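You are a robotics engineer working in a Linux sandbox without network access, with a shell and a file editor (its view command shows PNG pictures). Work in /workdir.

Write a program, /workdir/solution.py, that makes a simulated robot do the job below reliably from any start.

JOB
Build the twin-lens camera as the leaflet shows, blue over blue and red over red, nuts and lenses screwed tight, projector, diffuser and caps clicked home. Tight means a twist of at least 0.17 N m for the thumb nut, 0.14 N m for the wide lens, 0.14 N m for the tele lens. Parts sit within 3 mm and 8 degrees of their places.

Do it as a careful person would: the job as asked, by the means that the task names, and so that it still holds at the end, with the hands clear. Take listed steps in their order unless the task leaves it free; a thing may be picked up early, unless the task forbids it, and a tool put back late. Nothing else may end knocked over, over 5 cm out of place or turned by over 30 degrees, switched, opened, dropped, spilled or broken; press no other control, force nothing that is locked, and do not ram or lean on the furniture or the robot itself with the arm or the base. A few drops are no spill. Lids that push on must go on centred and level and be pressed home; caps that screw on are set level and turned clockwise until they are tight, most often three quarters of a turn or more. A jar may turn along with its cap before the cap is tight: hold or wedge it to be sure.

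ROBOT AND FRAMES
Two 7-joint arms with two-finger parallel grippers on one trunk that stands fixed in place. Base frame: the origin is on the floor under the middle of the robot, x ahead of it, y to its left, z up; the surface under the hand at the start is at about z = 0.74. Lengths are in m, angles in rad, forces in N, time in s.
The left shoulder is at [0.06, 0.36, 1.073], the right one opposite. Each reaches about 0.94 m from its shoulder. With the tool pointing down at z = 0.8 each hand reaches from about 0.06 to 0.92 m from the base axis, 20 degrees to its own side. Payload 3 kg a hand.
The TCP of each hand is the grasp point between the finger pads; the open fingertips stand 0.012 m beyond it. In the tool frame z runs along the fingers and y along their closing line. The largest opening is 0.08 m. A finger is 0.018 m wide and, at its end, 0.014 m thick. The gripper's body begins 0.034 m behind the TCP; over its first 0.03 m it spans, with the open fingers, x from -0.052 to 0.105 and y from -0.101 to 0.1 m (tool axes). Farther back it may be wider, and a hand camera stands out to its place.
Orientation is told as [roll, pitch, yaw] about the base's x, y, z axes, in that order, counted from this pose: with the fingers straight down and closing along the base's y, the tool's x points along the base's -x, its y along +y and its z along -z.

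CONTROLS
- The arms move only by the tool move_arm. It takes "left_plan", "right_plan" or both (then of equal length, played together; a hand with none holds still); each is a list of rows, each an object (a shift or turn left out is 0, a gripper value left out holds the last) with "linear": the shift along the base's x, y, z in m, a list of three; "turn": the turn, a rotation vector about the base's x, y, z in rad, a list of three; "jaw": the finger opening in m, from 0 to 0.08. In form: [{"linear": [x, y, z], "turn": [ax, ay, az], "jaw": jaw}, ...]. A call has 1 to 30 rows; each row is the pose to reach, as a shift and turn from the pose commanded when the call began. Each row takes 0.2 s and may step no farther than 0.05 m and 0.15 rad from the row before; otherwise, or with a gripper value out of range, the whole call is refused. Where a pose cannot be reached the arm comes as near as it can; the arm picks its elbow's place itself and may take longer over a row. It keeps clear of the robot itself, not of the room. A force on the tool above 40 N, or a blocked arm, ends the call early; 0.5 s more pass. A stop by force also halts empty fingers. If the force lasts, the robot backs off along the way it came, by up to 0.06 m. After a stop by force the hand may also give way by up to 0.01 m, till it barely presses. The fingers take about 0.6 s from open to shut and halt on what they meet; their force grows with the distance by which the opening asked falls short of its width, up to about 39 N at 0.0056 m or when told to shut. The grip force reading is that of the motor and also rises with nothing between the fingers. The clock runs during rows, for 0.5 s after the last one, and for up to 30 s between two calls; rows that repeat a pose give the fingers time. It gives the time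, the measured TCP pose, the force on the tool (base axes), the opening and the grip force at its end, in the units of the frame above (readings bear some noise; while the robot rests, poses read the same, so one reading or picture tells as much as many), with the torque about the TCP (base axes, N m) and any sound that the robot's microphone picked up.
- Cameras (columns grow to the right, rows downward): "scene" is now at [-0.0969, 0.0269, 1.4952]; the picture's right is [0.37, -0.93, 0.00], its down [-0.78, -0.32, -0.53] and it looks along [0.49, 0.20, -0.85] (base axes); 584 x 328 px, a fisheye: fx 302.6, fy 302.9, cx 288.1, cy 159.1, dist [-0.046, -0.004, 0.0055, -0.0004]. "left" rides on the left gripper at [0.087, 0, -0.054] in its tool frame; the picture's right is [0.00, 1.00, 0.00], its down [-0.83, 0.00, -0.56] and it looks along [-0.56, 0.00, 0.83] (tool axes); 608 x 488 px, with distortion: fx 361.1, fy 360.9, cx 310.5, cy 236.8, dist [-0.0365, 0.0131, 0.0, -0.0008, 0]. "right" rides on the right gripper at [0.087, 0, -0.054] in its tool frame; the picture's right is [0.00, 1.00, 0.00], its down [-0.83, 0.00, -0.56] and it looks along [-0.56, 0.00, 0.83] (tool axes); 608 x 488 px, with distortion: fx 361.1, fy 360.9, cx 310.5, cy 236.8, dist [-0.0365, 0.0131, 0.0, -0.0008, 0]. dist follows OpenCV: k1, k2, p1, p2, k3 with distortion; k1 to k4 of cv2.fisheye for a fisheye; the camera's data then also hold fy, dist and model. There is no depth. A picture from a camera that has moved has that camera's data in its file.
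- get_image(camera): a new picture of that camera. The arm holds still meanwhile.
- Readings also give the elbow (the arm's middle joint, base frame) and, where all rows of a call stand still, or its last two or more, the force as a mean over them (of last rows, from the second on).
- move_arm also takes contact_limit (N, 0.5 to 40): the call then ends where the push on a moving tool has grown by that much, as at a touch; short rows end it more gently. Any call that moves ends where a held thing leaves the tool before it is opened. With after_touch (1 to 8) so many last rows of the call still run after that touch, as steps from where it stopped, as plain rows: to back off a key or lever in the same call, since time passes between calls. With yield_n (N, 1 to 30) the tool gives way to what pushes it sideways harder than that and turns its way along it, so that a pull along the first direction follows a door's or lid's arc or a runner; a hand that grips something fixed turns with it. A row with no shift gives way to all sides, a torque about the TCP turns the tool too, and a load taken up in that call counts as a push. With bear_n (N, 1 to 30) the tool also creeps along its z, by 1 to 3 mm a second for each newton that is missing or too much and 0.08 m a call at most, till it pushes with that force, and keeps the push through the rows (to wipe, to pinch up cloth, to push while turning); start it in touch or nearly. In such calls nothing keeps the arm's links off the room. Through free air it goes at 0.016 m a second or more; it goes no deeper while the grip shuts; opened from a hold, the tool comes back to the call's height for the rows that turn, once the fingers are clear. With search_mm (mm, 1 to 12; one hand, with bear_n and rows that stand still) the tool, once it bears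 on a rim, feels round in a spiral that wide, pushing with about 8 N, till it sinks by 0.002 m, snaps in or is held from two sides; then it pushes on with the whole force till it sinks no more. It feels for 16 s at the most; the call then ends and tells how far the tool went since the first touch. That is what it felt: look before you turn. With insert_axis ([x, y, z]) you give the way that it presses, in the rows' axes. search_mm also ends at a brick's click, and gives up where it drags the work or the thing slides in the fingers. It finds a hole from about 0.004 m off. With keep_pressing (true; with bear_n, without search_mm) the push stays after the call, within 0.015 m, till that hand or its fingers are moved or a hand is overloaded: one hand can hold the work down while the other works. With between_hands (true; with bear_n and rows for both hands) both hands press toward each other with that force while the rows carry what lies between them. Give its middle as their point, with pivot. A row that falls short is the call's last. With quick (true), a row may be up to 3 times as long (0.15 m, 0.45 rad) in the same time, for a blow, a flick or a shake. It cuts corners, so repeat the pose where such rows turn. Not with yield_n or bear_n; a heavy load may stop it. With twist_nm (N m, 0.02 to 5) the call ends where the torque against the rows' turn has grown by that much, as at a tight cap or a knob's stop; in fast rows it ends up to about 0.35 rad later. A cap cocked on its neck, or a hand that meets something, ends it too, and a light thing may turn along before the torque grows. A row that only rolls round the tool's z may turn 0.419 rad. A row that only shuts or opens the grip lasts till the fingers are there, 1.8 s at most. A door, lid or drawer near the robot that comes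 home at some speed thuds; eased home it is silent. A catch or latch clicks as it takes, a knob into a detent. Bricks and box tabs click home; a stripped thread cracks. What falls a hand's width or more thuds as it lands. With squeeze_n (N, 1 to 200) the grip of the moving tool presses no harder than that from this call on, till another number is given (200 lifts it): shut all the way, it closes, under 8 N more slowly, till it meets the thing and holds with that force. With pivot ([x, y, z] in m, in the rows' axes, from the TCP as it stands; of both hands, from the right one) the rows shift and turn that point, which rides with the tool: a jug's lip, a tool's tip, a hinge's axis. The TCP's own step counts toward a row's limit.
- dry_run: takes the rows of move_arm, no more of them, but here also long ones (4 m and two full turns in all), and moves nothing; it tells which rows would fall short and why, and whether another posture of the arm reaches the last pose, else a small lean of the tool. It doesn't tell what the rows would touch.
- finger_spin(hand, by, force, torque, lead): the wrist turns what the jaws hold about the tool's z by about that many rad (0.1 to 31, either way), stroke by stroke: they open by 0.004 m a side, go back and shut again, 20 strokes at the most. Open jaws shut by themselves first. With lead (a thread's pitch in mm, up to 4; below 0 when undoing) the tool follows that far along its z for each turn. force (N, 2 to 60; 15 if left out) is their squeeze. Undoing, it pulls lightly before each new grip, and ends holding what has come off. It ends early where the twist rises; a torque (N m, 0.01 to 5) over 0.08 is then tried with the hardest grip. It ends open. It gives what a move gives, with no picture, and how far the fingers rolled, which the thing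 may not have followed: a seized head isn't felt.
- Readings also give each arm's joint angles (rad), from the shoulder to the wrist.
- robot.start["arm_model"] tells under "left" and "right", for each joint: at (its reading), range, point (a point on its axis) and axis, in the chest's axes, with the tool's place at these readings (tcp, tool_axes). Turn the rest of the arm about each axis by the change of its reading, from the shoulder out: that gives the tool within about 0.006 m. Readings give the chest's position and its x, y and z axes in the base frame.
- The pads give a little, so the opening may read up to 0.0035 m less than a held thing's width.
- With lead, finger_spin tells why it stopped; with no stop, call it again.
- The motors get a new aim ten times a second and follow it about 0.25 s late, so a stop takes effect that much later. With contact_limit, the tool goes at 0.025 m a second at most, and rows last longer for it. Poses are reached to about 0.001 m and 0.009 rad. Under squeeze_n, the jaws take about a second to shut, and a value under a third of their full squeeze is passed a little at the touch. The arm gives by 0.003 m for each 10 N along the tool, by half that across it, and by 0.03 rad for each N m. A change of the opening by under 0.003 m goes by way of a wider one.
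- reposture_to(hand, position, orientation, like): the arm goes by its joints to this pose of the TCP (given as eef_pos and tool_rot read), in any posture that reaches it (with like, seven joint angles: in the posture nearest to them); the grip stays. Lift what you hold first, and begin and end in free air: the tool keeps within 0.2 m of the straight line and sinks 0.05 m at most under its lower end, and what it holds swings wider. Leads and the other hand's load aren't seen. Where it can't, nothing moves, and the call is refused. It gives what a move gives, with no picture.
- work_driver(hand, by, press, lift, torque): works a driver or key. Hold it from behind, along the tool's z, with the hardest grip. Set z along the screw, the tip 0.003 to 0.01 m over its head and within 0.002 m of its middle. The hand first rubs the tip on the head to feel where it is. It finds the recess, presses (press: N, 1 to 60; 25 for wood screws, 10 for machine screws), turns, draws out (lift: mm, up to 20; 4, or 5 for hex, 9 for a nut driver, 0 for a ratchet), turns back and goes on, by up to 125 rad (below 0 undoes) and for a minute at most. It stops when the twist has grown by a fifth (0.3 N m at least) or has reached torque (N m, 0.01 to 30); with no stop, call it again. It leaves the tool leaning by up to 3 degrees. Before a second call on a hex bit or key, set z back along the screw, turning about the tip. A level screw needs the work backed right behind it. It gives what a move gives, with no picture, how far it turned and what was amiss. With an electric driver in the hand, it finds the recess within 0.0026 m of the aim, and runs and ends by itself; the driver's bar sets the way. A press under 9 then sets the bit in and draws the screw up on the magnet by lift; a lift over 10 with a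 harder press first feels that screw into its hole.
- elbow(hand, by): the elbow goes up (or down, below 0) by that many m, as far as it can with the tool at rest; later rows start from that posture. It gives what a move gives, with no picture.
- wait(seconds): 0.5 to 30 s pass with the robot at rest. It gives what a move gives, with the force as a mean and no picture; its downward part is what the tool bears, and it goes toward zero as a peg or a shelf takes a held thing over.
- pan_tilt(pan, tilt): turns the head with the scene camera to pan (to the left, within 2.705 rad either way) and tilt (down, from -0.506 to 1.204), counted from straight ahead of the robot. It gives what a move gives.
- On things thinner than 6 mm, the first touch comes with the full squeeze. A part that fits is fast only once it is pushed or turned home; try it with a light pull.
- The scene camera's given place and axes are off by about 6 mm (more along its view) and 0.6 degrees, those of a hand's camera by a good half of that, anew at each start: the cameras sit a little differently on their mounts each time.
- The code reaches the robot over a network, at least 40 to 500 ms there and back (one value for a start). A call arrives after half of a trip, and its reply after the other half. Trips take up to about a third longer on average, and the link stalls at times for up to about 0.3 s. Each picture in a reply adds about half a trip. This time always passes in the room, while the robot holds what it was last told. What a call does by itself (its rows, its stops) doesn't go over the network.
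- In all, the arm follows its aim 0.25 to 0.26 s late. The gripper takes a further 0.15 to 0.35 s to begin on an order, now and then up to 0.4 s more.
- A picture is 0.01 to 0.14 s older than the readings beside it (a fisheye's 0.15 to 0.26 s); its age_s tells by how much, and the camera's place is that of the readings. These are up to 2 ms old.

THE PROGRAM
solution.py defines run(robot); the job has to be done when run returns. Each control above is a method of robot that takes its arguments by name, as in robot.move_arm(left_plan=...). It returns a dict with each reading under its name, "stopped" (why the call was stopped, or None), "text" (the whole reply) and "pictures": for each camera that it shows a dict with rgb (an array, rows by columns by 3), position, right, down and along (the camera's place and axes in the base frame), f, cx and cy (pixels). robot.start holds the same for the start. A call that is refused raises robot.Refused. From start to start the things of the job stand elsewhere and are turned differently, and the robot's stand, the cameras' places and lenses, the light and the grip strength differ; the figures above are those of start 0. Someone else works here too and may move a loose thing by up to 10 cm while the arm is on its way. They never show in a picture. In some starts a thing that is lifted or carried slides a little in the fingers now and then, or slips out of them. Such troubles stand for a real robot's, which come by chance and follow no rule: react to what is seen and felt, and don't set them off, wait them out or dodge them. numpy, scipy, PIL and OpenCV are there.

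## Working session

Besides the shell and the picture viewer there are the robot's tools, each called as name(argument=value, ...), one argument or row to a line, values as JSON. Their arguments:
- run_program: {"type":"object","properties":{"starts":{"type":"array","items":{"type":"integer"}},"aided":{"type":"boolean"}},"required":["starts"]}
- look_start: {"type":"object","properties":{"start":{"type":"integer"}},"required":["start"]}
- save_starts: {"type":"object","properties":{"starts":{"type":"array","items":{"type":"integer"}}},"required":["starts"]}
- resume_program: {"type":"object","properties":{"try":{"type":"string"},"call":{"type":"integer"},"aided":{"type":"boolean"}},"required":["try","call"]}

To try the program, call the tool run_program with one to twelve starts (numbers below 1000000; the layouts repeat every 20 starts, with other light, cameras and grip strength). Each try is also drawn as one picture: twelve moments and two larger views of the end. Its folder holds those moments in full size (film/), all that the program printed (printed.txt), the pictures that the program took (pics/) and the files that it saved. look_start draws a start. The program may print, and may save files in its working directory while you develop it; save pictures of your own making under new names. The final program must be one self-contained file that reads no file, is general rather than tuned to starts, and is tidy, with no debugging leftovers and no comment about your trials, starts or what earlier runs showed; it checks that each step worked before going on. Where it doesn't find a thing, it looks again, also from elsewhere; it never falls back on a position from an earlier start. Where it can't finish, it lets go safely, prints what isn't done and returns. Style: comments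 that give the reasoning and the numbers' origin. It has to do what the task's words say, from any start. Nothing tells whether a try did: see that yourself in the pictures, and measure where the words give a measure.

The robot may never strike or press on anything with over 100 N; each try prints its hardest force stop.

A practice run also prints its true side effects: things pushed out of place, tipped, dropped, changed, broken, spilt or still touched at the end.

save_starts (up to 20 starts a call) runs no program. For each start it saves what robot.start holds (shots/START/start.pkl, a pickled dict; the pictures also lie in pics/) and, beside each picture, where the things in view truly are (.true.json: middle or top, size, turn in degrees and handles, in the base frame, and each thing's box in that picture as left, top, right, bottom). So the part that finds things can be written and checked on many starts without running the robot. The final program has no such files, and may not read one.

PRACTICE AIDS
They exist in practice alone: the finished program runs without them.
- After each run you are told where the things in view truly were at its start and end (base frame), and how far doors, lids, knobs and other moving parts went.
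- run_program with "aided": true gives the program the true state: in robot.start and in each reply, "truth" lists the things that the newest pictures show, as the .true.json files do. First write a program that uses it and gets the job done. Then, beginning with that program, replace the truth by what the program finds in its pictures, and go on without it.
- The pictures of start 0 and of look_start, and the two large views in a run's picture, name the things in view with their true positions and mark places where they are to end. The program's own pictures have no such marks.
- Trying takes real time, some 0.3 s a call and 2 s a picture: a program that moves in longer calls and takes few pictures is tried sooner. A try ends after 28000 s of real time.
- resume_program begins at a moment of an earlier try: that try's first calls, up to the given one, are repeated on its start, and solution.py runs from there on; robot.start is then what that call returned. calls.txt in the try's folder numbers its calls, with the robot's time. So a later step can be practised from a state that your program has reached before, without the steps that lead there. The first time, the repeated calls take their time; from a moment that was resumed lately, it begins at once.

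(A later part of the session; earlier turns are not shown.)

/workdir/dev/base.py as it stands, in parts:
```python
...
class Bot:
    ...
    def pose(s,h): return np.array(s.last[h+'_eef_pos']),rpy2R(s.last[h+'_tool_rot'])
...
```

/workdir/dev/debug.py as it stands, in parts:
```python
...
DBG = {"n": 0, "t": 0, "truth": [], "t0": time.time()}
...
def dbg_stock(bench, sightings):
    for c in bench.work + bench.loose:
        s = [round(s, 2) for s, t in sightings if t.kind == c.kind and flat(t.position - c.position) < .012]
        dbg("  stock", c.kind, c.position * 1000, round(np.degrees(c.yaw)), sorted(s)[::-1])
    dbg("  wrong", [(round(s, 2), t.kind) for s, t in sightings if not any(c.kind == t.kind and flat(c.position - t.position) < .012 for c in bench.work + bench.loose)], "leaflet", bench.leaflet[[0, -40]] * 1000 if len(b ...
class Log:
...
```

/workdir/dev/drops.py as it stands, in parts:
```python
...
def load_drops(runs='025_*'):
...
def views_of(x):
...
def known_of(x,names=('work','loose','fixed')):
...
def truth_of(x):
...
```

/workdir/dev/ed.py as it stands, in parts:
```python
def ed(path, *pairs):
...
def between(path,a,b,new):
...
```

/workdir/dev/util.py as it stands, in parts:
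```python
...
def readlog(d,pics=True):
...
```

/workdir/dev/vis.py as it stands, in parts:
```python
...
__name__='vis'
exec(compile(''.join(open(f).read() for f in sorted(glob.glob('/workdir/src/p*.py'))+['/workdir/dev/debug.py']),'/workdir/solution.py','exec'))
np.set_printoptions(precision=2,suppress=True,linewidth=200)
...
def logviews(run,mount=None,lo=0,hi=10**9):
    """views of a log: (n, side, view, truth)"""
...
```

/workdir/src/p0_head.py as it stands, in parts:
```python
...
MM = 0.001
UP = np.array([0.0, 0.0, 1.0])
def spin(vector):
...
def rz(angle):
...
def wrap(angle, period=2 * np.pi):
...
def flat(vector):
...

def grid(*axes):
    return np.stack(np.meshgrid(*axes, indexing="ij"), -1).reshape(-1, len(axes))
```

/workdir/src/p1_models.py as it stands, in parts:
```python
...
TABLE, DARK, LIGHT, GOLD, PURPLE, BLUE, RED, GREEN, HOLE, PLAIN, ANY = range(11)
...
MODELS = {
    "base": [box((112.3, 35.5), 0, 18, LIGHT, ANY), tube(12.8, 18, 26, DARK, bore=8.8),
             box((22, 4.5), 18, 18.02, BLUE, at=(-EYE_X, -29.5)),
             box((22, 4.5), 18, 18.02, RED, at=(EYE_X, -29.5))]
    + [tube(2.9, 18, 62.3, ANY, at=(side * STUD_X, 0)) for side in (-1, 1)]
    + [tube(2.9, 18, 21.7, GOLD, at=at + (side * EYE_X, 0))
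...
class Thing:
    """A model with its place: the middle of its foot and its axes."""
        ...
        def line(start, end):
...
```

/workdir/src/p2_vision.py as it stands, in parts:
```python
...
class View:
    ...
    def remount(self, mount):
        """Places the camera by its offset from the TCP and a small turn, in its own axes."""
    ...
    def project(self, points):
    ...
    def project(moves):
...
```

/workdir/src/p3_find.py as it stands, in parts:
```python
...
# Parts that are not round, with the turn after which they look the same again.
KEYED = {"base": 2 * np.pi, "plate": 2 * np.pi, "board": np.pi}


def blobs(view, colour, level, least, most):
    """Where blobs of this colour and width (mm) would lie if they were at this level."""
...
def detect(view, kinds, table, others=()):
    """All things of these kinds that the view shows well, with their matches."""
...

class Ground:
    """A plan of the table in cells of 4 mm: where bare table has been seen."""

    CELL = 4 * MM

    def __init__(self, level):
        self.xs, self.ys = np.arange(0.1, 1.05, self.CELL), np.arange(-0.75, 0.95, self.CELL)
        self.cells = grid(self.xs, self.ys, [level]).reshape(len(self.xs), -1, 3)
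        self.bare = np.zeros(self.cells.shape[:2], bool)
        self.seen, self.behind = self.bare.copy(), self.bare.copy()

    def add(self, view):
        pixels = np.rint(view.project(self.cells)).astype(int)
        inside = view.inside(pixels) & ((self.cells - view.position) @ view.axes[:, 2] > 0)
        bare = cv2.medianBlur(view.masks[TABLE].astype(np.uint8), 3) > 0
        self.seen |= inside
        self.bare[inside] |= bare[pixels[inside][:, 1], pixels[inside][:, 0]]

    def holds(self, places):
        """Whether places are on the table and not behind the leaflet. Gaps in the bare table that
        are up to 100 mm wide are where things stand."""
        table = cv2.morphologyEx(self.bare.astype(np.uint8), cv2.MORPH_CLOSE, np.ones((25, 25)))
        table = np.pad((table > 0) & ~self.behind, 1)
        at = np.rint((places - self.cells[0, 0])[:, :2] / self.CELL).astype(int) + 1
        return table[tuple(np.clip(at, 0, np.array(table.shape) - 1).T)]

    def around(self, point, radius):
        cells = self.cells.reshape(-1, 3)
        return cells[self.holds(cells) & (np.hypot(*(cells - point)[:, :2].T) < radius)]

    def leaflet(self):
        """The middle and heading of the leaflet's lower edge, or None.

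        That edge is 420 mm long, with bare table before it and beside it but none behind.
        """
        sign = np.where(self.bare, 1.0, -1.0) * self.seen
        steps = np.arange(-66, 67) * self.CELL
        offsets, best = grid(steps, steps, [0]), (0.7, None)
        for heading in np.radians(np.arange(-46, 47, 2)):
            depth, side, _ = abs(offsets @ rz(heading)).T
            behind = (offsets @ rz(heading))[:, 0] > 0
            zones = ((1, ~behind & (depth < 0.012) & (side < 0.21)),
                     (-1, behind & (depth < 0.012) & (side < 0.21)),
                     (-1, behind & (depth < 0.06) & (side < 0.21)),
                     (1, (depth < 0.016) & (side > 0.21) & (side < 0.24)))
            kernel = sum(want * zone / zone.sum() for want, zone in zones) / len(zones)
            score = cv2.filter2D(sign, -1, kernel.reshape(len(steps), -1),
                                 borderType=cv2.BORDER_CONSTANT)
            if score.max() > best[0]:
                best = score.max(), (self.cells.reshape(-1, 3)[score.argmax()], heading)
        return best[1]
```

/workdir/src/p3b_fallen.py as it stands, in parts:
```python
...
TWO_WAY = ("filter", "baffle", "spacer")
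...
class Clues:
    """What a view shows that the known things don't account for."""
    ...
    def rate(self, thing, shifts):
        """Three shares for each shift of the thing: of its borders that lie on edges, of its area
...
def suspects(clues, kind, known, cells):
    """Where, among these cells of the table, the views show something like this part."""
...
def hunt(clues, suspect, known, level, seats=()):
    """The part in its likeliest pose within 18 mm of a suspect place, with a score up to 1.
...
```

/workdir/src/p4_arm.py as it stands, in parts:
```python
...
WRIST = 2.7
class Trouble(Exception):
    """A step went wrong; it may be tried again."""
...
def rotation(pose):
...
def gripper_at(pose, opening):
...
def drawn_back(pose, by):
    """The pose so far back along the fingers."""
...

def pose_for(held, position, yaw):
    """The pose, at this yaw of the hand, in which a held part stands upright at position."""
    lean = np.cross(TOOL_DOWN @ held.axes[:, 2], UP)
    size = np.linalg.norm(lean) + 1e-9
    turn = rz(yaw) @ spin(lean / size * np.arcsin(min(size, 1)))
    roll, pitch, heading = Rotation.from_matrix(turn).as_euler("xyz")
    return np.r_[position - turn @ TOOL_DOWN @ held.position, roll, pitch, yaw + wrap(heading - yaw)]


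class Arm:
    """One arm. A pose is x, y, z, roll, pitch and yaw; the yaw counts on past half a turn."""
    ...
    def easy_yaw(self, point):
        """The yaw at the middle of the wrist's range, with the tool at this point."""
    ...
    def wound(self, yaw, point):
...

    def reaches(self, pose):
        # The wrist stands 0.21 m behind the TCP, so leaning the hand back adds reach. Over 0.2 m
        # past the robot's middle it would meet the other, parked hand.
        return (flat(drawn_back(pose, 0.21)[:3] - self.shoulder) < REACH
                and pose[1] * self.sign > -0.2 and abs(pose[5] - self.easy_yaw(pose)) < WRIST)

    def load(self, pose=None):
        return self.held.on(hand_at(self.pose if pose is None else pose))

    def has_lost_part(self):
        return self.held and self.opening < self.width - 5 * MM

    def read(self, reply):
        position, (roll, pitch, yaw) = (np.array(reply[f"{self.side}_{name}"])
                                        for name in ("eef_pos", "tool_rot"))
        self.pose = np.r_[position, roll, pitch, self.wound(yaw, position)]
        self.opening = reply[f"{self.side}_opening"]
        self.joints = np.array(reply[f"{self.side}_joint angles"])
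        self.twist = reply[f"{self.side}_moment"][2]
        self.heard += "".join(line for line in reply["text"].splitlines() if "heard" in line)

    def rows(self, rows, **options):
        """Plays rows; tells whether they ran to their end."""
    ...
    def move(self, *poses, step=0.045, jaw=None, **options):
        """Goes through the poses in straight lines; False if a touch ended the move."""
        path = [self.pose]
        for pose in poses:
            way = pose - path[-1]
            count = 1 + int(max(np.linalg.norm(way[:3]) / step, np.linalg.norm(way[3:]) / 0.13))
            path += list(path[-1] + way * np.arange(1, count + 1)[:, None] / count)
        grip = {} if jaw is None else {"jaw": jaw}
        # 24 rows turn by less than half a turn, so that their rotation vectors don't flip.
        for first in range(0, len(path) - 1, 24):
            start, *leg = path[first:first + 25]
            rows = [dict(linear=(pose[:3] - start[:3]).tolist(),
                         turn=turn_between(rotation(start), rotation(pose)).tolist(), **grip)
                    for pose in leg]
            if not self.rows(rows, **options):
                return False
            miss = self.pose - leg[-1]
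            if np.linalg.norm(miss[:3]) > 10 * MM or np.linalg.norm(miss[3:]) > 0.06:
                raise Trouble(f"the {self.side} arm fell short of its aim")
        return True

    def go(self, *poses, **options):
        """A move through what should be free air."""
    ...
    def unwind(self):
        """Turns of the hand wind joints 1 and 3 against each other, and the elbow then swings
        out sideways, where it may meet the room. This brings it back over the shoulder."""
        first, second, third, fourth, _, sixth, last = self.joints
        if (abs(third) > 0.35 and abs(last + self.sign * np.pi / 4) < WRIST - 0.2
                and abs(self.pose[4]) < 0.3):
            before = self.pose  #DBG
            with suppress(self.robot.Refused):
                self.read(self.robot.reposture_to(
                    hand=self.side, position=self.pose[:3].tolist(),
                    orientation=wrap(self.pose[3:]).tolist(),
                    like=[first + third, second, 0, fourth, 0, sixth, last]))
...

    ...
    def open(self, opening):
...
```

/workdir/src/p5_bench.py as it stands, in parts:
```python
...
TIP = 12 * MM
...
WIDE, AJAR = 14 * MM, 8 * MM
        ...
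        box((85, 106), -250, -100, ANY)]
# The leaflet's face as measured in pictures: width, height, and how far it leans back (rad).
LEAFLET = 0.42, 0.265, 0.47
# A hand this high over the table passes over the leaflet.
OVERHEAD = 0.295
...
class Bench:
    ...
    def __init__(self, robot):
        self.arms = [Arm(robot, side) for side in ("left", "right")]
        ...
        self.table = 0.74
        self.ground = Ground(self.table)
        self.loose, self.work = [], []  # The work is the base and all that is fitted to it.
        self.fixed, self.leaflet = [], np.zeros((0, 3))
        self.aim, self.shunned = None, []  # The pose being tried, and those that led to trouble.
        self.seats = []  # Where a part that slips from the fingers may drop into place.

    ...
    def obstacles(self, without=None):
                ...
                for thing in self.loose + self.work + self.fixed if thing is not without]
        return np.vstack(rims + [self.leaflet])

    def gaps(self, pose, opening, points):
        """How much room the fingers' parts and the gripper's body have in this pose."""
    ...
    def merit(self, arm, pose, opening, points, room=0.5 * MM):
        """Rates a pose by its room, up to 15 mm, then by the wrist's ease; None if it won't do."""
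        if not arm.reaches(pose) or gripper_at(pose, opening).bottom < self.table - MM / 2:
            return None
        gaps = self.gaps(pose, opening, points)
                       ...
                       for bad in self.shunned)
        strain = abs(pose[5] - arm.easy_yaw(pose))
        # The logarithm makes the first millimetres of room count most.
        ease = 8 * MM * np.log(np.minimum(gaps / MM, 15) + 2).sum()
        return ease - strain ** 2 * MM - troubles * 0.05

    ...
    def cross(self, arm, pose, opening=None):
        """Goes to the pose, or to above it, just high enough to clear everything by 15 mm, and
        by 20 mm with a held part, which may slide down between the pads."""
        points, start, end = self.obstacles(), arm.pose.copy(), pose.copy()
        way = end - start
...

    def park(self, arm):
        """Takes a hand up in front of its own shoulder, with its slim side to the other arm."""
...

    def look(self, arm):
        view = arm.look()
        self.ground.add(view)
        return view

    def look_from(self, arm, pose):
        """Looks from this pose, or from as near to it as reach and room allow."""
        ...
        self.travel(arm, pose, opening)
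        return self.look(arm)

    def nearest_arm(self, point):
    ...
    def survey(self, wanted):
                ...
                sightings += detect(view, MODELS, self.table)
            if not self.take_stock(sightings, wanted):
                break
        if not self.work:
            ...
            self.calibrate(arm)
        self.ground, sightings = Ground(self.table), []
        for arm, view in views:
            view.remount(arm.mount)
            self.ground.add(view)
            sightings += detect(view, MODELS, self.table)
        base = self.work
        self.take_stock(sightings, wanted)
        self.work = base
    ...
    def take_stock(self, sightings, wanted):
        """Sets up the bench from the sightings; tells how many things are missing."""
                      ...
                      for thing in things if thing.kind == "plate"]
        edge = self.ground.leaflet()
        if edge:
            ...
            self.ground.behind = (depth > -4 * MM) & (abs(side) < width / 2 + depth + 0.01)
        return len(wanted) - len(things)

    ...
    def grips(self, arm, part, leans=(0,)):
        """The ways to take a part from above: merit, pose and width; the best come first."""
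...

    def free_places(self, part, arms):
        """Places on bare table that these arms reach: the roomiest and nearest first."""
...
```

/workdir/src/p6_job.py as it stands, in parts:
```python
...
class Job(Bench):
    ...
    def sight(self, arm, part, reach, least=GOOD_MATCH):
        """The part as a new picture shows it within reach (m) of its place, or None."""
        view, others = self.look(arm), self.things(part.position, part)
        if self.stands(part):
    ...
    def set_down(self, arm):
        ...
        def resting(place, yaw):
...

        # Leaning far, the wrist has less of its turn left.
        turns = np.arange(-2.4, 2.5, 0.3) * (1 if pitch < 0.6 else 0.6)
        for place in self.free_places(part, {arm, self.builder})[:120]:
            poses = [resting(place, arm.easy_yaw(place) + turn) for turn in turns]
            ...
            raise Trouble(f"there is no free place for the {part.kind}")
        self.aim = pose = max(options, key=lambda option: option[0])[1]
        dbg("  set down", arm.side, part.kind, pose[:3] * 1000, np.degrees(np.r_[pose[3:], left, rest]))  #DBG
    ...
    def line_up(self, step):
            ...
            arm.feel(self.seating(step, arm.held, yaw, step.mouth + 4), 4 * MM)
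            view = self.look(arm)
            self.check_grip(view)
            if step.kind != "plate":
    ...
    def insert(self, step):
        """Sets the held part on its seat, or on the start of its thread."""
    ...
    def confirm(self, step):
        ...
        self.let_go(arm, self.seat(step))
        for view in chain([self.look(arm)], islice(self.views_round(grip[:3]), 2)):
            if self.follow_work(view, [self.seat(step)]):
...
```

View /tmp/a.png

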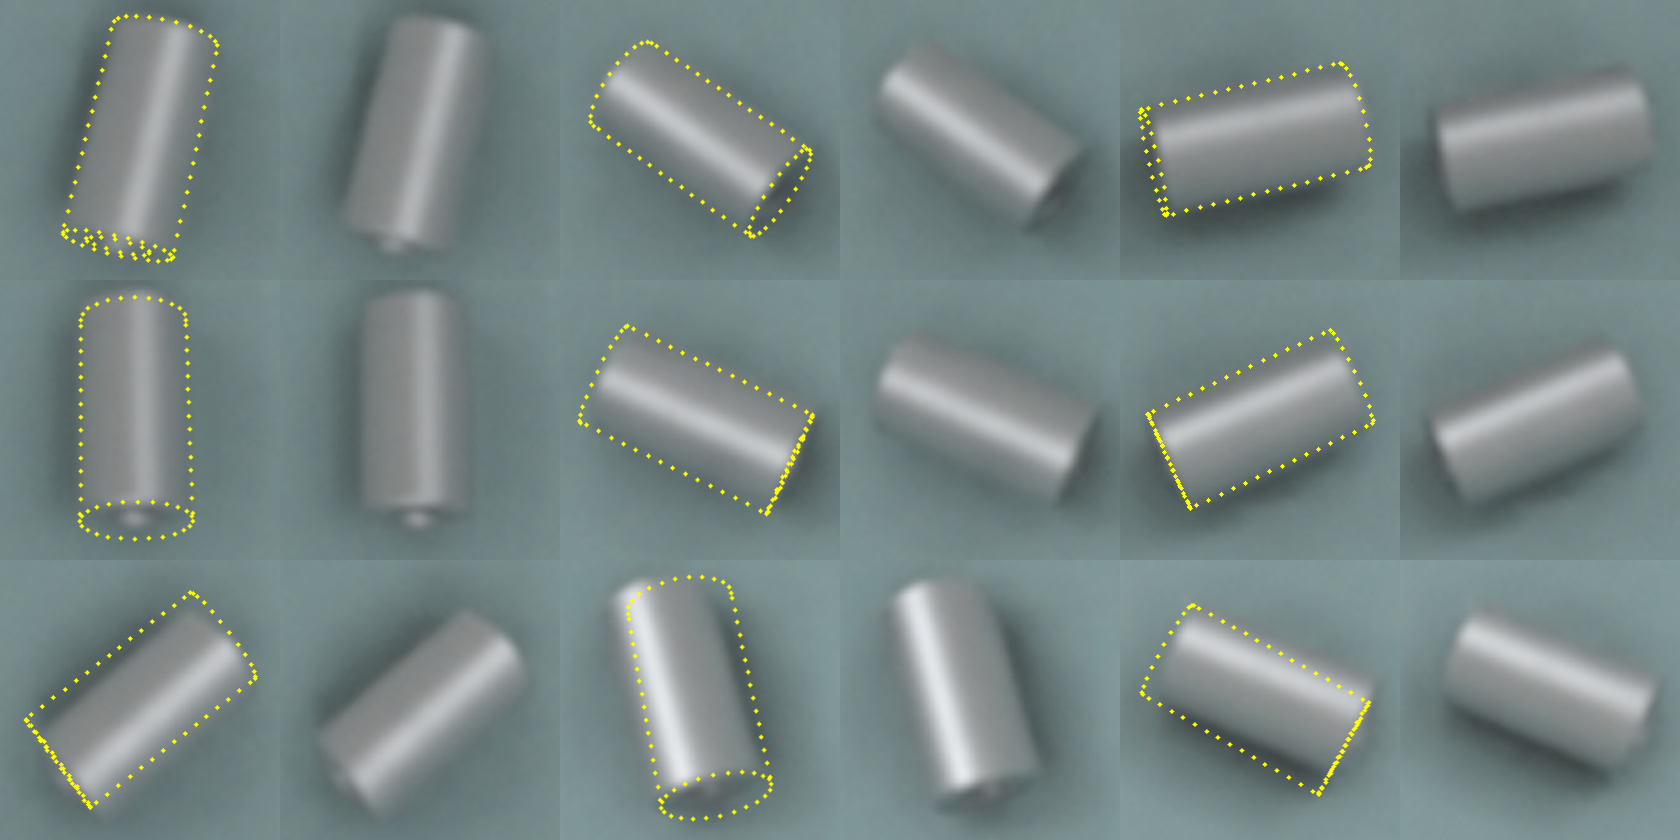

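```bash
cd /workdir/dev && ./py - <<'E'
from ed import *
# ground frozen after the survey
between('p3_find.py', "class Ground:", "    def leaflet(self):", '''class Ground:
    """A plan of the table in cells of 4 mm, made from the survey's views."""

    CELL = 4 * MM

    def __init__(self, level, views):
        xs, ys = np.arange(0.1, 1.05, self.CELL), np.arange(-0.75, 0.95, self.CELL)
        self.cells = grid(xs, ys, [level]).reshape(len(xs), -1, 3)
        self.bare, self.seen = np.zeros((2, len(xs), len(ys)), bool)
        for view in views:
            pixels = np.rint(view.project(self.cells)).astype(int)
            inside = view.inside(pixels) & ((self.cells - view.position) @ view.axes[:, 2] > 0)
            bare = cv2.medianBlur(view.masks[TABLE].astype(np.uint8), 3) > 0
            self.seen |= inside
            self.bare[inside] |= bare[pixels[inside][:, 1], pixels[inside][:, 0]]
        # Specks of teal are not the table; gaps in it of up to 100 mm are where things stand.
        table = cv2.morphologyEx(self.bare.astype(np.uint8), cv2.MORPH_OPEN, np.ones((7, 7)))
        table = cv2.morphologyEx(table, cv2.MORPH_CLOSE, np.ones((25, 25)))
        self.leaflet, edge = np.zeros((0, 3)), self.leaflet_edge()
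        if edge:
            (middle, heading), (width, height, lean) = edge, LEAFLET
            _, side, up = grid([0], np.linspace(-width / 2, width / 2, 43),
                               np.linspace(0, height, 40)).T
            self.leaflet = middle + np.c_[up * np.tan(lean), side, up] @ rz(heading).T
            depth, side, _ = np.moveaxis((self.cells - middle) @ rz(heading), 2, 0)
            table[(depth > 0) & (abs(side) < width / 2 + depth + 0.01)] = 0
        self.inland = cv2.distanceTransform(table, cv2.DIST_L2, 5) * self.CELL

    def holds(self, places):
        """Whether places are on the table, at least 6 mm from its edge and from the leaflet."""
        at = np.rint((places - self.cells[0, 0])[:, :2] / self.CELL).astype(int) + 1
        return np.pad(self.inland, 1)[tuple(np.clip(at, 0, np.add(self.inland.shape, 1)).T)] > 6 * MM

    def around(self, point, radius):
        cells = self.cells[self.inland > 0]
        return cells[np.hypot(*(cells - point)[:, :2].T) < radius]

''')
ed('p3_find.py', "    def leaflet(self):", "    def leaflet_edge(self):",
 '''KEYED = {"base": 2 * np.pi, "plate": 2 * np.pi, "board": np.pi}
''', '''KEYED = {"base": 2 * np.pi, "plate": 2 * np.pi, "board": np.pi}
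# The leaflet's face as measured in pictures: width, height, and how far it leans back (rad).
LEAFLET = 0.42, 0.265, 0.47
''')
ed('p5_bench.py', '''# The leaflet's face as measured in pictures: width, height, and how far it leans back (rad).
LEAFLET = 0.42, 0.265, 0.47
''', '',
 "self.ground = Ground(self.table)\n        self.loose, self.work = [], []  # The work is the base and all that is fitted to it.\n        self.fixed, self.leaflet = [], np.zeros((0, 3))\n",
 "self.ground = Ground(self.table, [])\n        # The work is the base and all that is fitted to it.\n        self.loose, self.work, self.fixed = [], [], []\n",
 "[self.leaflet])", "[self.ground.leaflet])",
 '''    def look(self, arm):
        view = arm.look()
        self.ground.add(view)
        return view

''', '', "        return self.look(arm)\n", "        return arm.look()\n",
 '''            if not self.take_stock(sightings, wanted):
''', '''            self.ground = Ground(self.table, [view for _, view in views])
            if not self.take_stock(sightings, wanted):
''', '''        self.ground, sightings = Ground(self.table), []
        for arm, view in views:
            view.remount(arm.mount)
            self.ground.add(view)
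            sightings += detect(view, MODELS, self.table)
        base = self.work
''', '''        base, sightings = self.work, []
        for arm, view in views:
            view.remount(arm.mount)
            sightings += detect(view, MODELS, self.table)
        self.ground = Ground(self.table, [view for _, view in views])
''')
between('p5_bench.py', "        edge = self.ground.leaflet()", "        return len(wanted) - len(things)", "")
between('p5_bench.py', "    def free_places(self, part, arms):", None, '''    def free_places(self, part, arms, wish):
        """Places on bare table that these arms reach. Those come first that are near, have the
        wished room (m) round them, and are 0.1 m from the table's edge."""
        bare = cv2.distanceTransform(self.ground.bare.astype(np.uint8), cv2.DIST_L2, 5)
        good = np.minimum(bare * Ground.CELL, self.ground.inland) > part.radius + 0.015
        for arm in arms:
            good &= abs(np.linalg.norm((self.ground.cells - arm.shoulder)[..., :2], axis=2) - 0.53) < 0.2
        spots, inland = self.ground.cells[good][::7], self.ground.inland[good][::7]
        room = cKDTree(self.obstacles(part)[:, :2]).query(spots[:, :2])[0] - part.radius
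        merits = (np.minimum(room, wish) + 0.3 * np.minimum(inland, 0.1)
                  - 0.1 * np.hypot(*(spots - part.position)[:, :2].T))
        return [spots[k] for k in np.argsort(-merits) if room[k] > 0.02]
''')
ed('p6_job.py', "view, others = self.look(arm)", "view, others = arm.look()", "view = self.look(arm)\n", "view = arm.look()\n", "[self.look(arm)]", "[arm.look()]",
 "self.free_places(part, {arm, self.builder})[:120]", "self.free_places(part, {arm, self.builder}, 0.13 if rest else 0.07)[:200]")
ed('/workdir/dev/debug.py', 'bench.leaflet[[0, -40]] * 1000 if len(bench.leaflet)', 'bench.ground.leaflet[[0, -40]] * 1000 if len(bench.ground.leaflet)')
# the arm's posture
between('p4_arm.py', "    def reaches(self, pose):", "    def load(", '''    def reaches(self, pose):
        """Whether the arm takes the pose with its elbow up and its joints clear of their limits.

        By the arm's model, upper arm and forearm are 0.327 and 0.393 m long, and the forearm's
        axis points 0.21 rad under its line. The wrist is 0.207 m behind the TCP and 0.088 m aside.
        """
        ahead, _, back = rotation(pose).T
        forearm = span = pose[:3] + 0.207 * back - self.shoulder
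        for _ in range(3):
            aside = unit(forearm - (forearm @ back) * back)
            wrist = span - 0.088 * aside
            far, hinge = np.linalg.norm(wrist), unit(np.cross(UP, wrist))
            dip = 0.21 + np.arccos(min(1, (0.393 ** 2 + far ** 2 - 0.327 ** 2) / (2 * 0.393 * far)))
            forearm = spin(hinge * dip) @ wrist / far
        roll = np.arctan2(np.cross(aside, ahead) @ back, aside @ ahead) + self.sign * np.pi / 4
        self.dbg = far, np.arccos(-back @ forearm), wrap(roll)  #DBG
        # With the tool within 0.3 rad of the forearm's line, the wrist would flip over. More than
        # 0.2 m past the robot's middle the hand would meet the other, parked one.
        return (far < 0.695 and np.cross(forearm, hinge) @ back > 0.3 and pose[1] * self.sign > -0.2
                and max(abs(wrap(roll)), abs(pose[5] - self.easy_yaw(pose))) < WRIST)

''')
ed('p0_head.py', "def grid(*axes):", "def unit(vector):\n    return vector / (np.linalg.norm(vector) + 1e-12)\n\n\ndef grid(*axes):")
E
grep -n "self.look(" ../src/*; cat > /tmp/g.py <<'E'
import sys; sys.path.insert(0,'/workdir/dev')
from vis import *
class R: start=pickle.load(open('/workdir/runs/029_start137/start.pkl','rb'))
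A={s:Arm(R,s) for s in('left','right')}
for run in ('029_start137','029_start136'):
  last=None
  for n,name,k,e in readlog(run,False):
    for s in A:
        if s+'_plan' in k and abs(e[s+'_tool_rot'][1])>0.25:
            a=A[s]; a.read(e); ok=a.reaches(a.pose); j=a.joints
            key=(s,tuple(np.round(a.pose[3:],1)))
            if key!=last: print(n,s,np.degrees(a.pose[3:]).round(),ok,np.round(a.dbg,2),'| q3 %.2f q4 %.2f q5 %.2f q6 %.2f q7 %.2f'%(j[2],j[3],j[4],j[5],j[6]+a.sign*0+0.785))
            last=key
E
./py /tmp/g.py | awk 'NR%2==0' | head -50
```

```text
281 left [  0.  53. -83.] False [0.46 1.02 0.23] | q3 -0.53 q4 2.23 q5 -0.99 q6 0.81 q7 0.17
361 left [  -0.   56. -123.] False [0.5  1.02 0.08] | q3 -0.09 q4 2.07 q5 -1.29 q6 0.98 q7 0.11
393 left [   0.   54. -118.] False [0.26 0.88 0.37] | q3 -0.05 q4 2.89 q5 -1.70 q6 0.88 q7 0.42
485 left [  0.  72. -96.] True [0.44 1.5  0.53] | q3 0.13 q4 2.30 q5 -0.79 q6 1.55 q7 0.57
534 right [ -0. -23.  69.] False [ 0.43  0.13 -0.59] | q3 0.17 q4 2.32 q5 0.37 q6 -0.11 q7 0.28
553 right [  1.  57. 169.] False [ 0.57  1.04 -0.12] | q3 -0.37 q4 1.82 q5 -1.07 q6 0.85 q7 0.08
624 left [-0. 74. 34.] True [0.53 1.79 0.95] | q3 -0.07 q4 1.97 q5 0.33 q6 1.80 q7 0.91
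808 left [  1. -23. -30.] False [ 0.26  0.29 -1.52] | q3 -0.27 q4 2.82 q5 1.92 q6 0.29 q7 -1.80
1025 left [-0. 47.  8.] True [0.44 1.23 0.76] | q3 -0.90 q4 2.27 q5 0.47 q6 1.34 q7 0.32
1042 left [  0. -23. -80.] False [ 0.3  0.5 -1.8] | q3 -0.16 q4 2.76 q5 0.97 q6 0.52 q7 -1.88
1127 left [  0. -23. -79.] False [ 0.3   0.49 -1.79] | q3 -0.29 q4 2.75 q5 1.01 q6 0.53 q7 -1.89
1154 left [  0. -23. -79.] False [ 0.3   0.5  -1.79] | q3 -0.14 q4 2.76 q5 0.96 q6 0.52 q7 -1.86
1234 left [  0. -17.  98.] False [0.28 0.38 3.13] | q3 1.92 q4 2.88 q5 0.28 q6 0.23 q7 2.37
1278 left [  0. -23. -74.] False [ 0.29  0.47 -1.77] | q3 -0.64 q4 2.75 q5 1.14 q6 0.57 q7 -1.91
1303 left [-0. 60. -6.] True [0.49 1.47 0.67] | q3 2.30 q4 2.13 q5 0.25 q6 1.47 q7 0.21
1419 left [  0.  60. -90.] True [0.66 1.7  0.09] | q3 -0.19 q4 1.33 q5 -0.63 q6 1.64 q7 0.05
1674 left [  0. -17. -75.] False [ 0.43  0.17 -0.21] | q3 0.06 q4 2.31 q5 0.78 q6 0.16 q7 -0.47
1716 left [   0.   49. -162.] False [0.45 0.81 0.16] | q3 -0.03 q4 2.27 q5 -1.48 q6 0.79 q7 0.23
1718 left [   0.   49. -162.] False [0.46 0.8  0.25] | q3 -0.04 q4 2.20 q5 -1.55 q6 0.78 q7 0.32
1778 right [  1.  52. 161.] False [ 0.44  0.86 -0.18] | q3 -0.15 q4 2.29 q5 -1.46 q6 0.80 q7 0.24
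1853 right [  1. -28.  36.] False [0.33 0.18 1.61] | q3 0.99 q4 2.60 q5 -2.65 q6 0.13 q7 2.79
1867 right [ -1. -29.  37.] False [ 0.16  0.26 -0.82] | q3 2.77 q4 2.82 q5 -2.32 q6 -0.26 q7 2.47
120 left [  -0.   62. -105.] False [0.35 1.08 0.55] | q3 -0.38 q4 2.62 q5 -1.40 q6 0.95 q7 0.58
328 left [   0.   61. -148.] False [0.4  1.06 0.34] | q3 0.05 q4 2.42 q5 -1.52 q6 1.07 q7 0.39
```

```bash
cd /workdir/dev && ./py - <<'E'
from ed import *
between('p4_arm.py', "    def reaches(self, pose):", "    def load(", '''    def strain(self, pose):
        """How awkward the pose is with the elbow up, as so many m of room; infinite if too much.

        By the arm's model, upper arm and forearm are 0.327 and 0.393 m long, and the forearm's
        axis points 0.21 rad under its line. The wrist is 0.207 m behind the TCP and 0.088 m aside.
        """
        ahead, _, back = rotation(pose).T
        forearm = span = pose[:3] + 0.207 * back - self.shoulder
        for _ in range(3):
            aside = unit(forearm - (forearm @ back) * back)
            wrist = span - 0.088 * aside
            far, hinge = np.linalg.norm(wrist), unit(np.cross(UP, wrist))
            dip = 0.21 + np.arccos(min(1, (0.393 ** 2 + far ** 2 - 0.327 ** 2) / (0.786 * far)))
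            forearm = spin(hinge * dip) @ wrist / far
            # A leaning tool that comes near the forearm's line may flip the wrist over.
            in_line = np.cross(forearm, hinge) @ back + 0.7 * abs(hinge @ back) < 0.3
            if in_line:
                break
        roll = np.arctan2(np.cross(aside, ahead) @ back, aside @ ahead) + self.sign * np.pi / 4
        roll = max(abs(wrap(roll)), abs(pose[5] - self.easy_yaw(pose)))
        # More than 0.2 m past the robot's middle the hand would meet the other, parked one.
        if not 0.2 < far < 0.695 or roll > WRIST or pose[1] * self.sign < -0.2:
            return np.inf
        return roll ** 2 * MM + 0.2 * max(0, 0.35 - far) + 0.2 * (in_line and abs(pose[4]) > 0.2)

''')
between('p4_arm.py', "        path = [self.pose]\n", "        grip = {} if", "        path = path_through([self.pose, *poses], step)\n")
ed('p4_arm.py', "def pose_for(held", '''def path_through(poses, step):
    """Poses along straight lines through the given ones, at most step and 0.13 rad apart."""
    path = [poses[0]]
    for pose in poses[1:]:
        way = pose - path[-1]
        count = 1 + int(max(np.linalg.norm(way[:3]) / step, np.linalg.norm(way[3:]) / 0.13))
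        path += list(path[-1] + way * np.arange(1, count + 1)[:, None] / count)
    return path


def pose_for(held''',
'''        first, second, third, fourth, _, sixth, last = self.joints
        if (abs(third) > 0.35 and abs(last + self.sign * np.pi / 4) < WRIST - 0.2
                and abs(self.pose[4]) < 0.3):
''', '''        first, second, third, fourth, _, sixth, last = self.joints
        if (abs(third) > 0.35 and abs(last + self.sign * np.pi / 4) < WRIST - 0.2
                and abs(self.pose[4]) < 0.3):
''')
ed('p5_bench.py', '''        if not arm.reaches(pose) or gripper_at(pose, opening).bottom < self.table - MM / 2:
''', '''        strain = max(arm.strain(pose), arm.strain(drawn_back(pose, 0.06)))
        if np.isinf(strain) or gripper_at(pose, opening).bottom < self.table - MM / 2:
''', "        strain = abs(pose[5] - arm.easy_yaw(pose))\n", "", "ease - strain ** 2 * MM - troubles", "ease - strain - troubles",
"then by the wrist's ease", "then by the arm's ease")
between('p5_bench.py', "        points, start, end = self.obstacles(), arm.pose.copy(), pose.copy()", "    def park(", '''        points, stops = self.obstacles(), np.array([arm.pose, pose])
        if abs(stops[:, 4]).max() > 0.3 and abs(pose - arm.pose)[3:].max() > 0.1:
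            # The hand travels and turns upright, and leans only at the ends of its way.
            stops = stops[[0, 0, 1, 1]]
            stops[1:3, 3:5] = 0

        def clear(pose):
            moving = [gripper_at(pose, 0.08)] + ([arm.load(pose)] if arm.held else [])
            return (min(thing.bottom for thing in moving) > self.table + 10 * MM
                    and self.gaps(pose, max(arm.opening, opening or 0), points).min() > 15 * MM
                    and all(load.gaps(points).min() > 20 * MM for load in moving[1:]))

        for level in np.arange(stops[:, 2].min(), 1.2, 0.01):
            stops[:, 2] = np.maximum(stops[:, 2], level)
            if all(map(clear, path_through(stops, 0.015))):
                break
        # Whatever falls from the hand rolls on at the hand's speed, so parts go at 0.1 m/s.
        for leg in np.split(stops, [3]):
            arm.go(*leg, jaw=opening, step=0.02 if arm.held else 0.045)
            arm.unwind()

''')
between('p6_job.py', "        # Leaning far, the wrist has less", "        self.aim = pose = max(options", '''        def rate(pose):
            poses = [pose]
            if rest:
                # A part laid on its side has to suit the grip that will then stand it up.
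                lying = arm.load(pose)
                yaw = arm.wound(np.arctan2(*-lying.axes[1::-1, 2]), pose)
                poses.append(drawn_back(np.r_[lying.middle, 0, -0.3, yaw], TIP))
            merits = [self.merit(arm, pose, arm.width + AJAR, points) for pose in poses]
            return None if None in merits or max(map(arm.strain, poses)) > 0.1 else sum(merits)

        for place in self.free_places(part, {arm, self.builder}, 0.12 if rest else 0.07)[:300]:
            poses = [resting(place, arm.easy_yaw(place) + t) for t in np.arange(-2.4, 2.5, 0.3)]
            options = [(merit, pose) for pose in poses if (merit := rate(pose)) is not None]
            if options and self.grips(self.builder, Thing(part.kind, place)):
                break
        else:
            raise Trouble(f"there is no free place for the {part.kind}")
''')
E
grep -n "reaches" ../src/* ../dev/x_topple.py
```

```text
../src/p1_models.py:115:        """How far the thing reaches along each direction, counted from the frame's origin."""
../src/p6_job.py:28:    """Builds the camera with the arm that reaches it best; the other one hands parts over."""
```

```bash
cd /workdir/dev && cat > t_hunt.py <<'E'
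from drops import *
import time,vis,copy
D=load_drops(os.environ.get('RUNS','025_*'))
def ground_of(run,mounts):
    c='/tmp/ground2_%s.pkl'%run
    if not os.path.exists(c):
        pickle.dump(Ground(.74,logviews(run,mounts,0,60)).__dict__,open(c,'wb'))
    g=Ground.__new__(Ground); g.__dict__=pickle.load(open(c,'rb')); return g
LUMA,CHROMA=float(os.environ.get('L',1)),float(os.environ.get('C',1))
def boost(v):
    m=v.rgb.mean(2,keepdims=True); v.rgb=(m*LUMA+cv2.GaussianBlur(v.rgb-m,(0,0),float(os.environ.get('B',0.01)))*CHROMA).astype(np.float32); return v
def one(i,kind,V,K,t,g,at):
    t0=time.time()
    C=[Clues(boost(v),K,g) for v in V]
    S=suspects(C,kind,K,g.around(at,.15)); d=[flat(s.position-t['centre'])*1000 for s in S]
    k=int(np.argmin(d)) if S else -1
    line='%2d %-9s %3d rank %d/%d d %2.0f sh %.2f '%(i,kind,t['tilt'],k,len(S),d[k],S[k].sh)
    hunt(C,S[k],K,.74); F=[f[1:] for f in sorted(DBG["hunt"],key=lambda f:-f[0])]
    good=lambda f: np.linalg.norm(f[-1].middle-t['centre'])<.003 and min(abs(np.degrees(f[-1].tilt)-t['tilt']),abs(180-np.degrees(f[-1].tilt)-t['tilt']) if kind in TWO_WAY else 99)<12
    s=lambda f:'%.2f (%.2f %.2f %.2f %.1f) t%.0f e%.1f'%(f[0],*f[1].info,np.degrees(f[-1].tilt),1000*np.linalg.norm(f[-1].middle-t['centre']))
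    G=[f for f in F if good(f)]; B=[f for f in F if not good(f)]
    line+='%2.0fs %s %s | bad: %s'%(time.time()-t0,'OK' if good(F[0]) else 'XX',s(G[0]) if G else None,s(B[0]) if B else None)
    if os.environ.get('OTHER'): line+=' others '+' '.join('%.2f'%hunt(C,o,K,.74)[0] for o in [o for o,e in zip(S,d) if e>25][:2])
    print(line,flush=True)
idx=[int(a) for a in sys.argv[1:]] or [i for i in range(len(D)) if i not in (8,10,17,34)]+[100,101,102,103]
for i in idx:
    if i<100:
        x=D[i]; one(i,x['kind'],views_of(x),known_of(x),truth_of(x),ground_of(x['run'],x['mounts']),x['at'])
    else:
        M={'left':np.array([-3.5,-40.2,-101.9,-1.9,-6.1,3.9])/1000,'right':np.array([-1.9,-42.1,-94.1,-4.7,-4.7,-0.7])/1000}
        lo,hi,at=((630,640,(.400,.422)),(712,722,(.388,.434)),(1049,1059,(.384,.438)),(1100,1111,(.384,.438)))[i-100]
        V=logviews('029_start137',M,lo,hi)[-3:]; at=np.r_[at,.74]
        t=min((t for v in V for t in v.truth if t['name']=='spacer'),key=lambda t:flat(at-t['centre']))
        one(i,'spacer',V,[],t,ground_of('029_start137',M),at)
E
(./py t_hunt.py 100 101 102 103 > /tmp/h0.txt; L=0.6 C=3 B=0.6 ./py t_hunt.py 100 101 102 103 >/tmp/h1.txt) & (L=0.3 C=4 B=0.8 ./py t_hunt.py 100 101 102 103 >/tmp/h2.txt;  L=1 C=4 B=0.6 ./py t_hunt.py 100 101 102 103 >/tmp/h3.txt); wait; tail -n 9 /tmp/h[0-3].txt
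```

```text
==> /tmp/h0.txt <==
100 spacer     90 rank 0/6 d  2 sh 0.79  3s OK 0.58 (0.61 0.89 1.00 0.5) t90 e0.9 | bad: 0.53 (0.58 0.85 0.97 1.0) t91 e3.4
101 spacer     90 rank 0/4 d  1 sh 0.78  3s OK 0.52 (0.59 0.89 1.00 2.1) t96 e1.3 | bad: 0.53 (0.61 0.81 0.94 0.5) t96 e4.3
102 spacer     90 rank 0/5 d  4 sh 0.78  3s OK 0.55 (0.59 0.86 0.98 1.2) t97 e2.3 | bad: 0.53 (0.60 0.83 0.96 0.2) t95 e3.3
103 spacer     90 rank 0/5 d  4 sh 0.78  3s OK 0.61 (0.67 0.86 0.95 0.8) t86 e2.8 | bad: 0.57 (0.64 0.84 0.95 0.2) t77 e4.1

==> /tmp/h1.txt <==
100 spacer     90 rank 0/6 d  2 sh 0.79  3s OK 0.63 (0.66 0.90 1.00 0.4) t89 e0.7 | bad: 0.41 (0.45 0.84 0.98 0.7) t65 e4.4
101 spacer     90 rank 0/4 d  1 sh 0.78  3s OK 0.69 (0.72 0.91 1.00 0.8) t87 e0.7 | bad: 0.50 (0.59 0.80 0.90 0.5) t96 e4.8
102 spacer     90 rank 0/5 d  4 sh 0.78  3s XX 0.52 (0.58 0.85 0.95 1.0) t94 e2.7 | bad: 0.52 (0.58 0.83 0.95 1.2) t76 e5.2
103 spacer     90 rank 0/5 d  4 sh 0.78  3s OK 0.53 (0.59 0.84 0.94 1.0) t95 e2.9 | bad: 0.45 (0.51 0.83 0.96 1.7) t76 e5.6

==> /tmp/h2.txt <==
100 spacer     90 rank 0/6 d  2 sh 0.79  3s OK 0.66 (0.70 0.89 1.00 0.4) t90 e0.7 | bad: 0.39 (0.42 0.84 0.99 0.6) t68 e4.0
101 spacer     90 rank 0/4 d  1 sh 0.78  4s OK 0.65 (0.68 0.91 1.00 0.8) t96 e0.5 | bad: 0.12 (0.26 0.63 0.85 3.7) t0 e8.0
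102 spacer     90 rank 0/5 d  4 sh 0.78  3s OK 0.63 (0.67 0.90 1.00 0.1) t91 e0.4 | bad: 0.46 (0.49 0.87 0.99 0.4) t73 e3.7
103 spacer     90 rank 0/5 d  4 sh 0.78  3s OK 0.65 (0.67 0.93 1.00 0.9) t87 e0.7 | bad: 0.42 (0.46 0.85 0.99 0.9) t68 e3.1

==> /tmp/h3.txt <==
100 spacer     90 rank 0/6 d  2 sh 0.79  3s OK 0.74 (0.79 0.89 1.00 0.4) t91 e0.7 | bad: 0.54 (0.60 0.91 1.00 2.1) t77 e0.9
101 spacer     90 rank 0/4 d  1 sh 0.78  3s OK 0.70 (0.73 0.91 1.00 0.7) t95 e0.5 | bad: 0.54 (0.64 0.81 0.93 1.8) t96 e4.2
102 spacer     90 rank 0/5 d  4 sh 0.78  3s XX 0.59 (0.65 0.85 0.96 1.5) t95 e2.6 | bad: 0.63 (0.70 0.83 0.96 0.7) t74 e5.0
103 spacer     90 rank 0/5 d  4 sh 0.78  3s XX 0.50 (0.63 0.88 0.97 3.3) t83 e2.9 | bad: 0.60 (0.67 0.83 0.94 0.2) t94 e3.1
```

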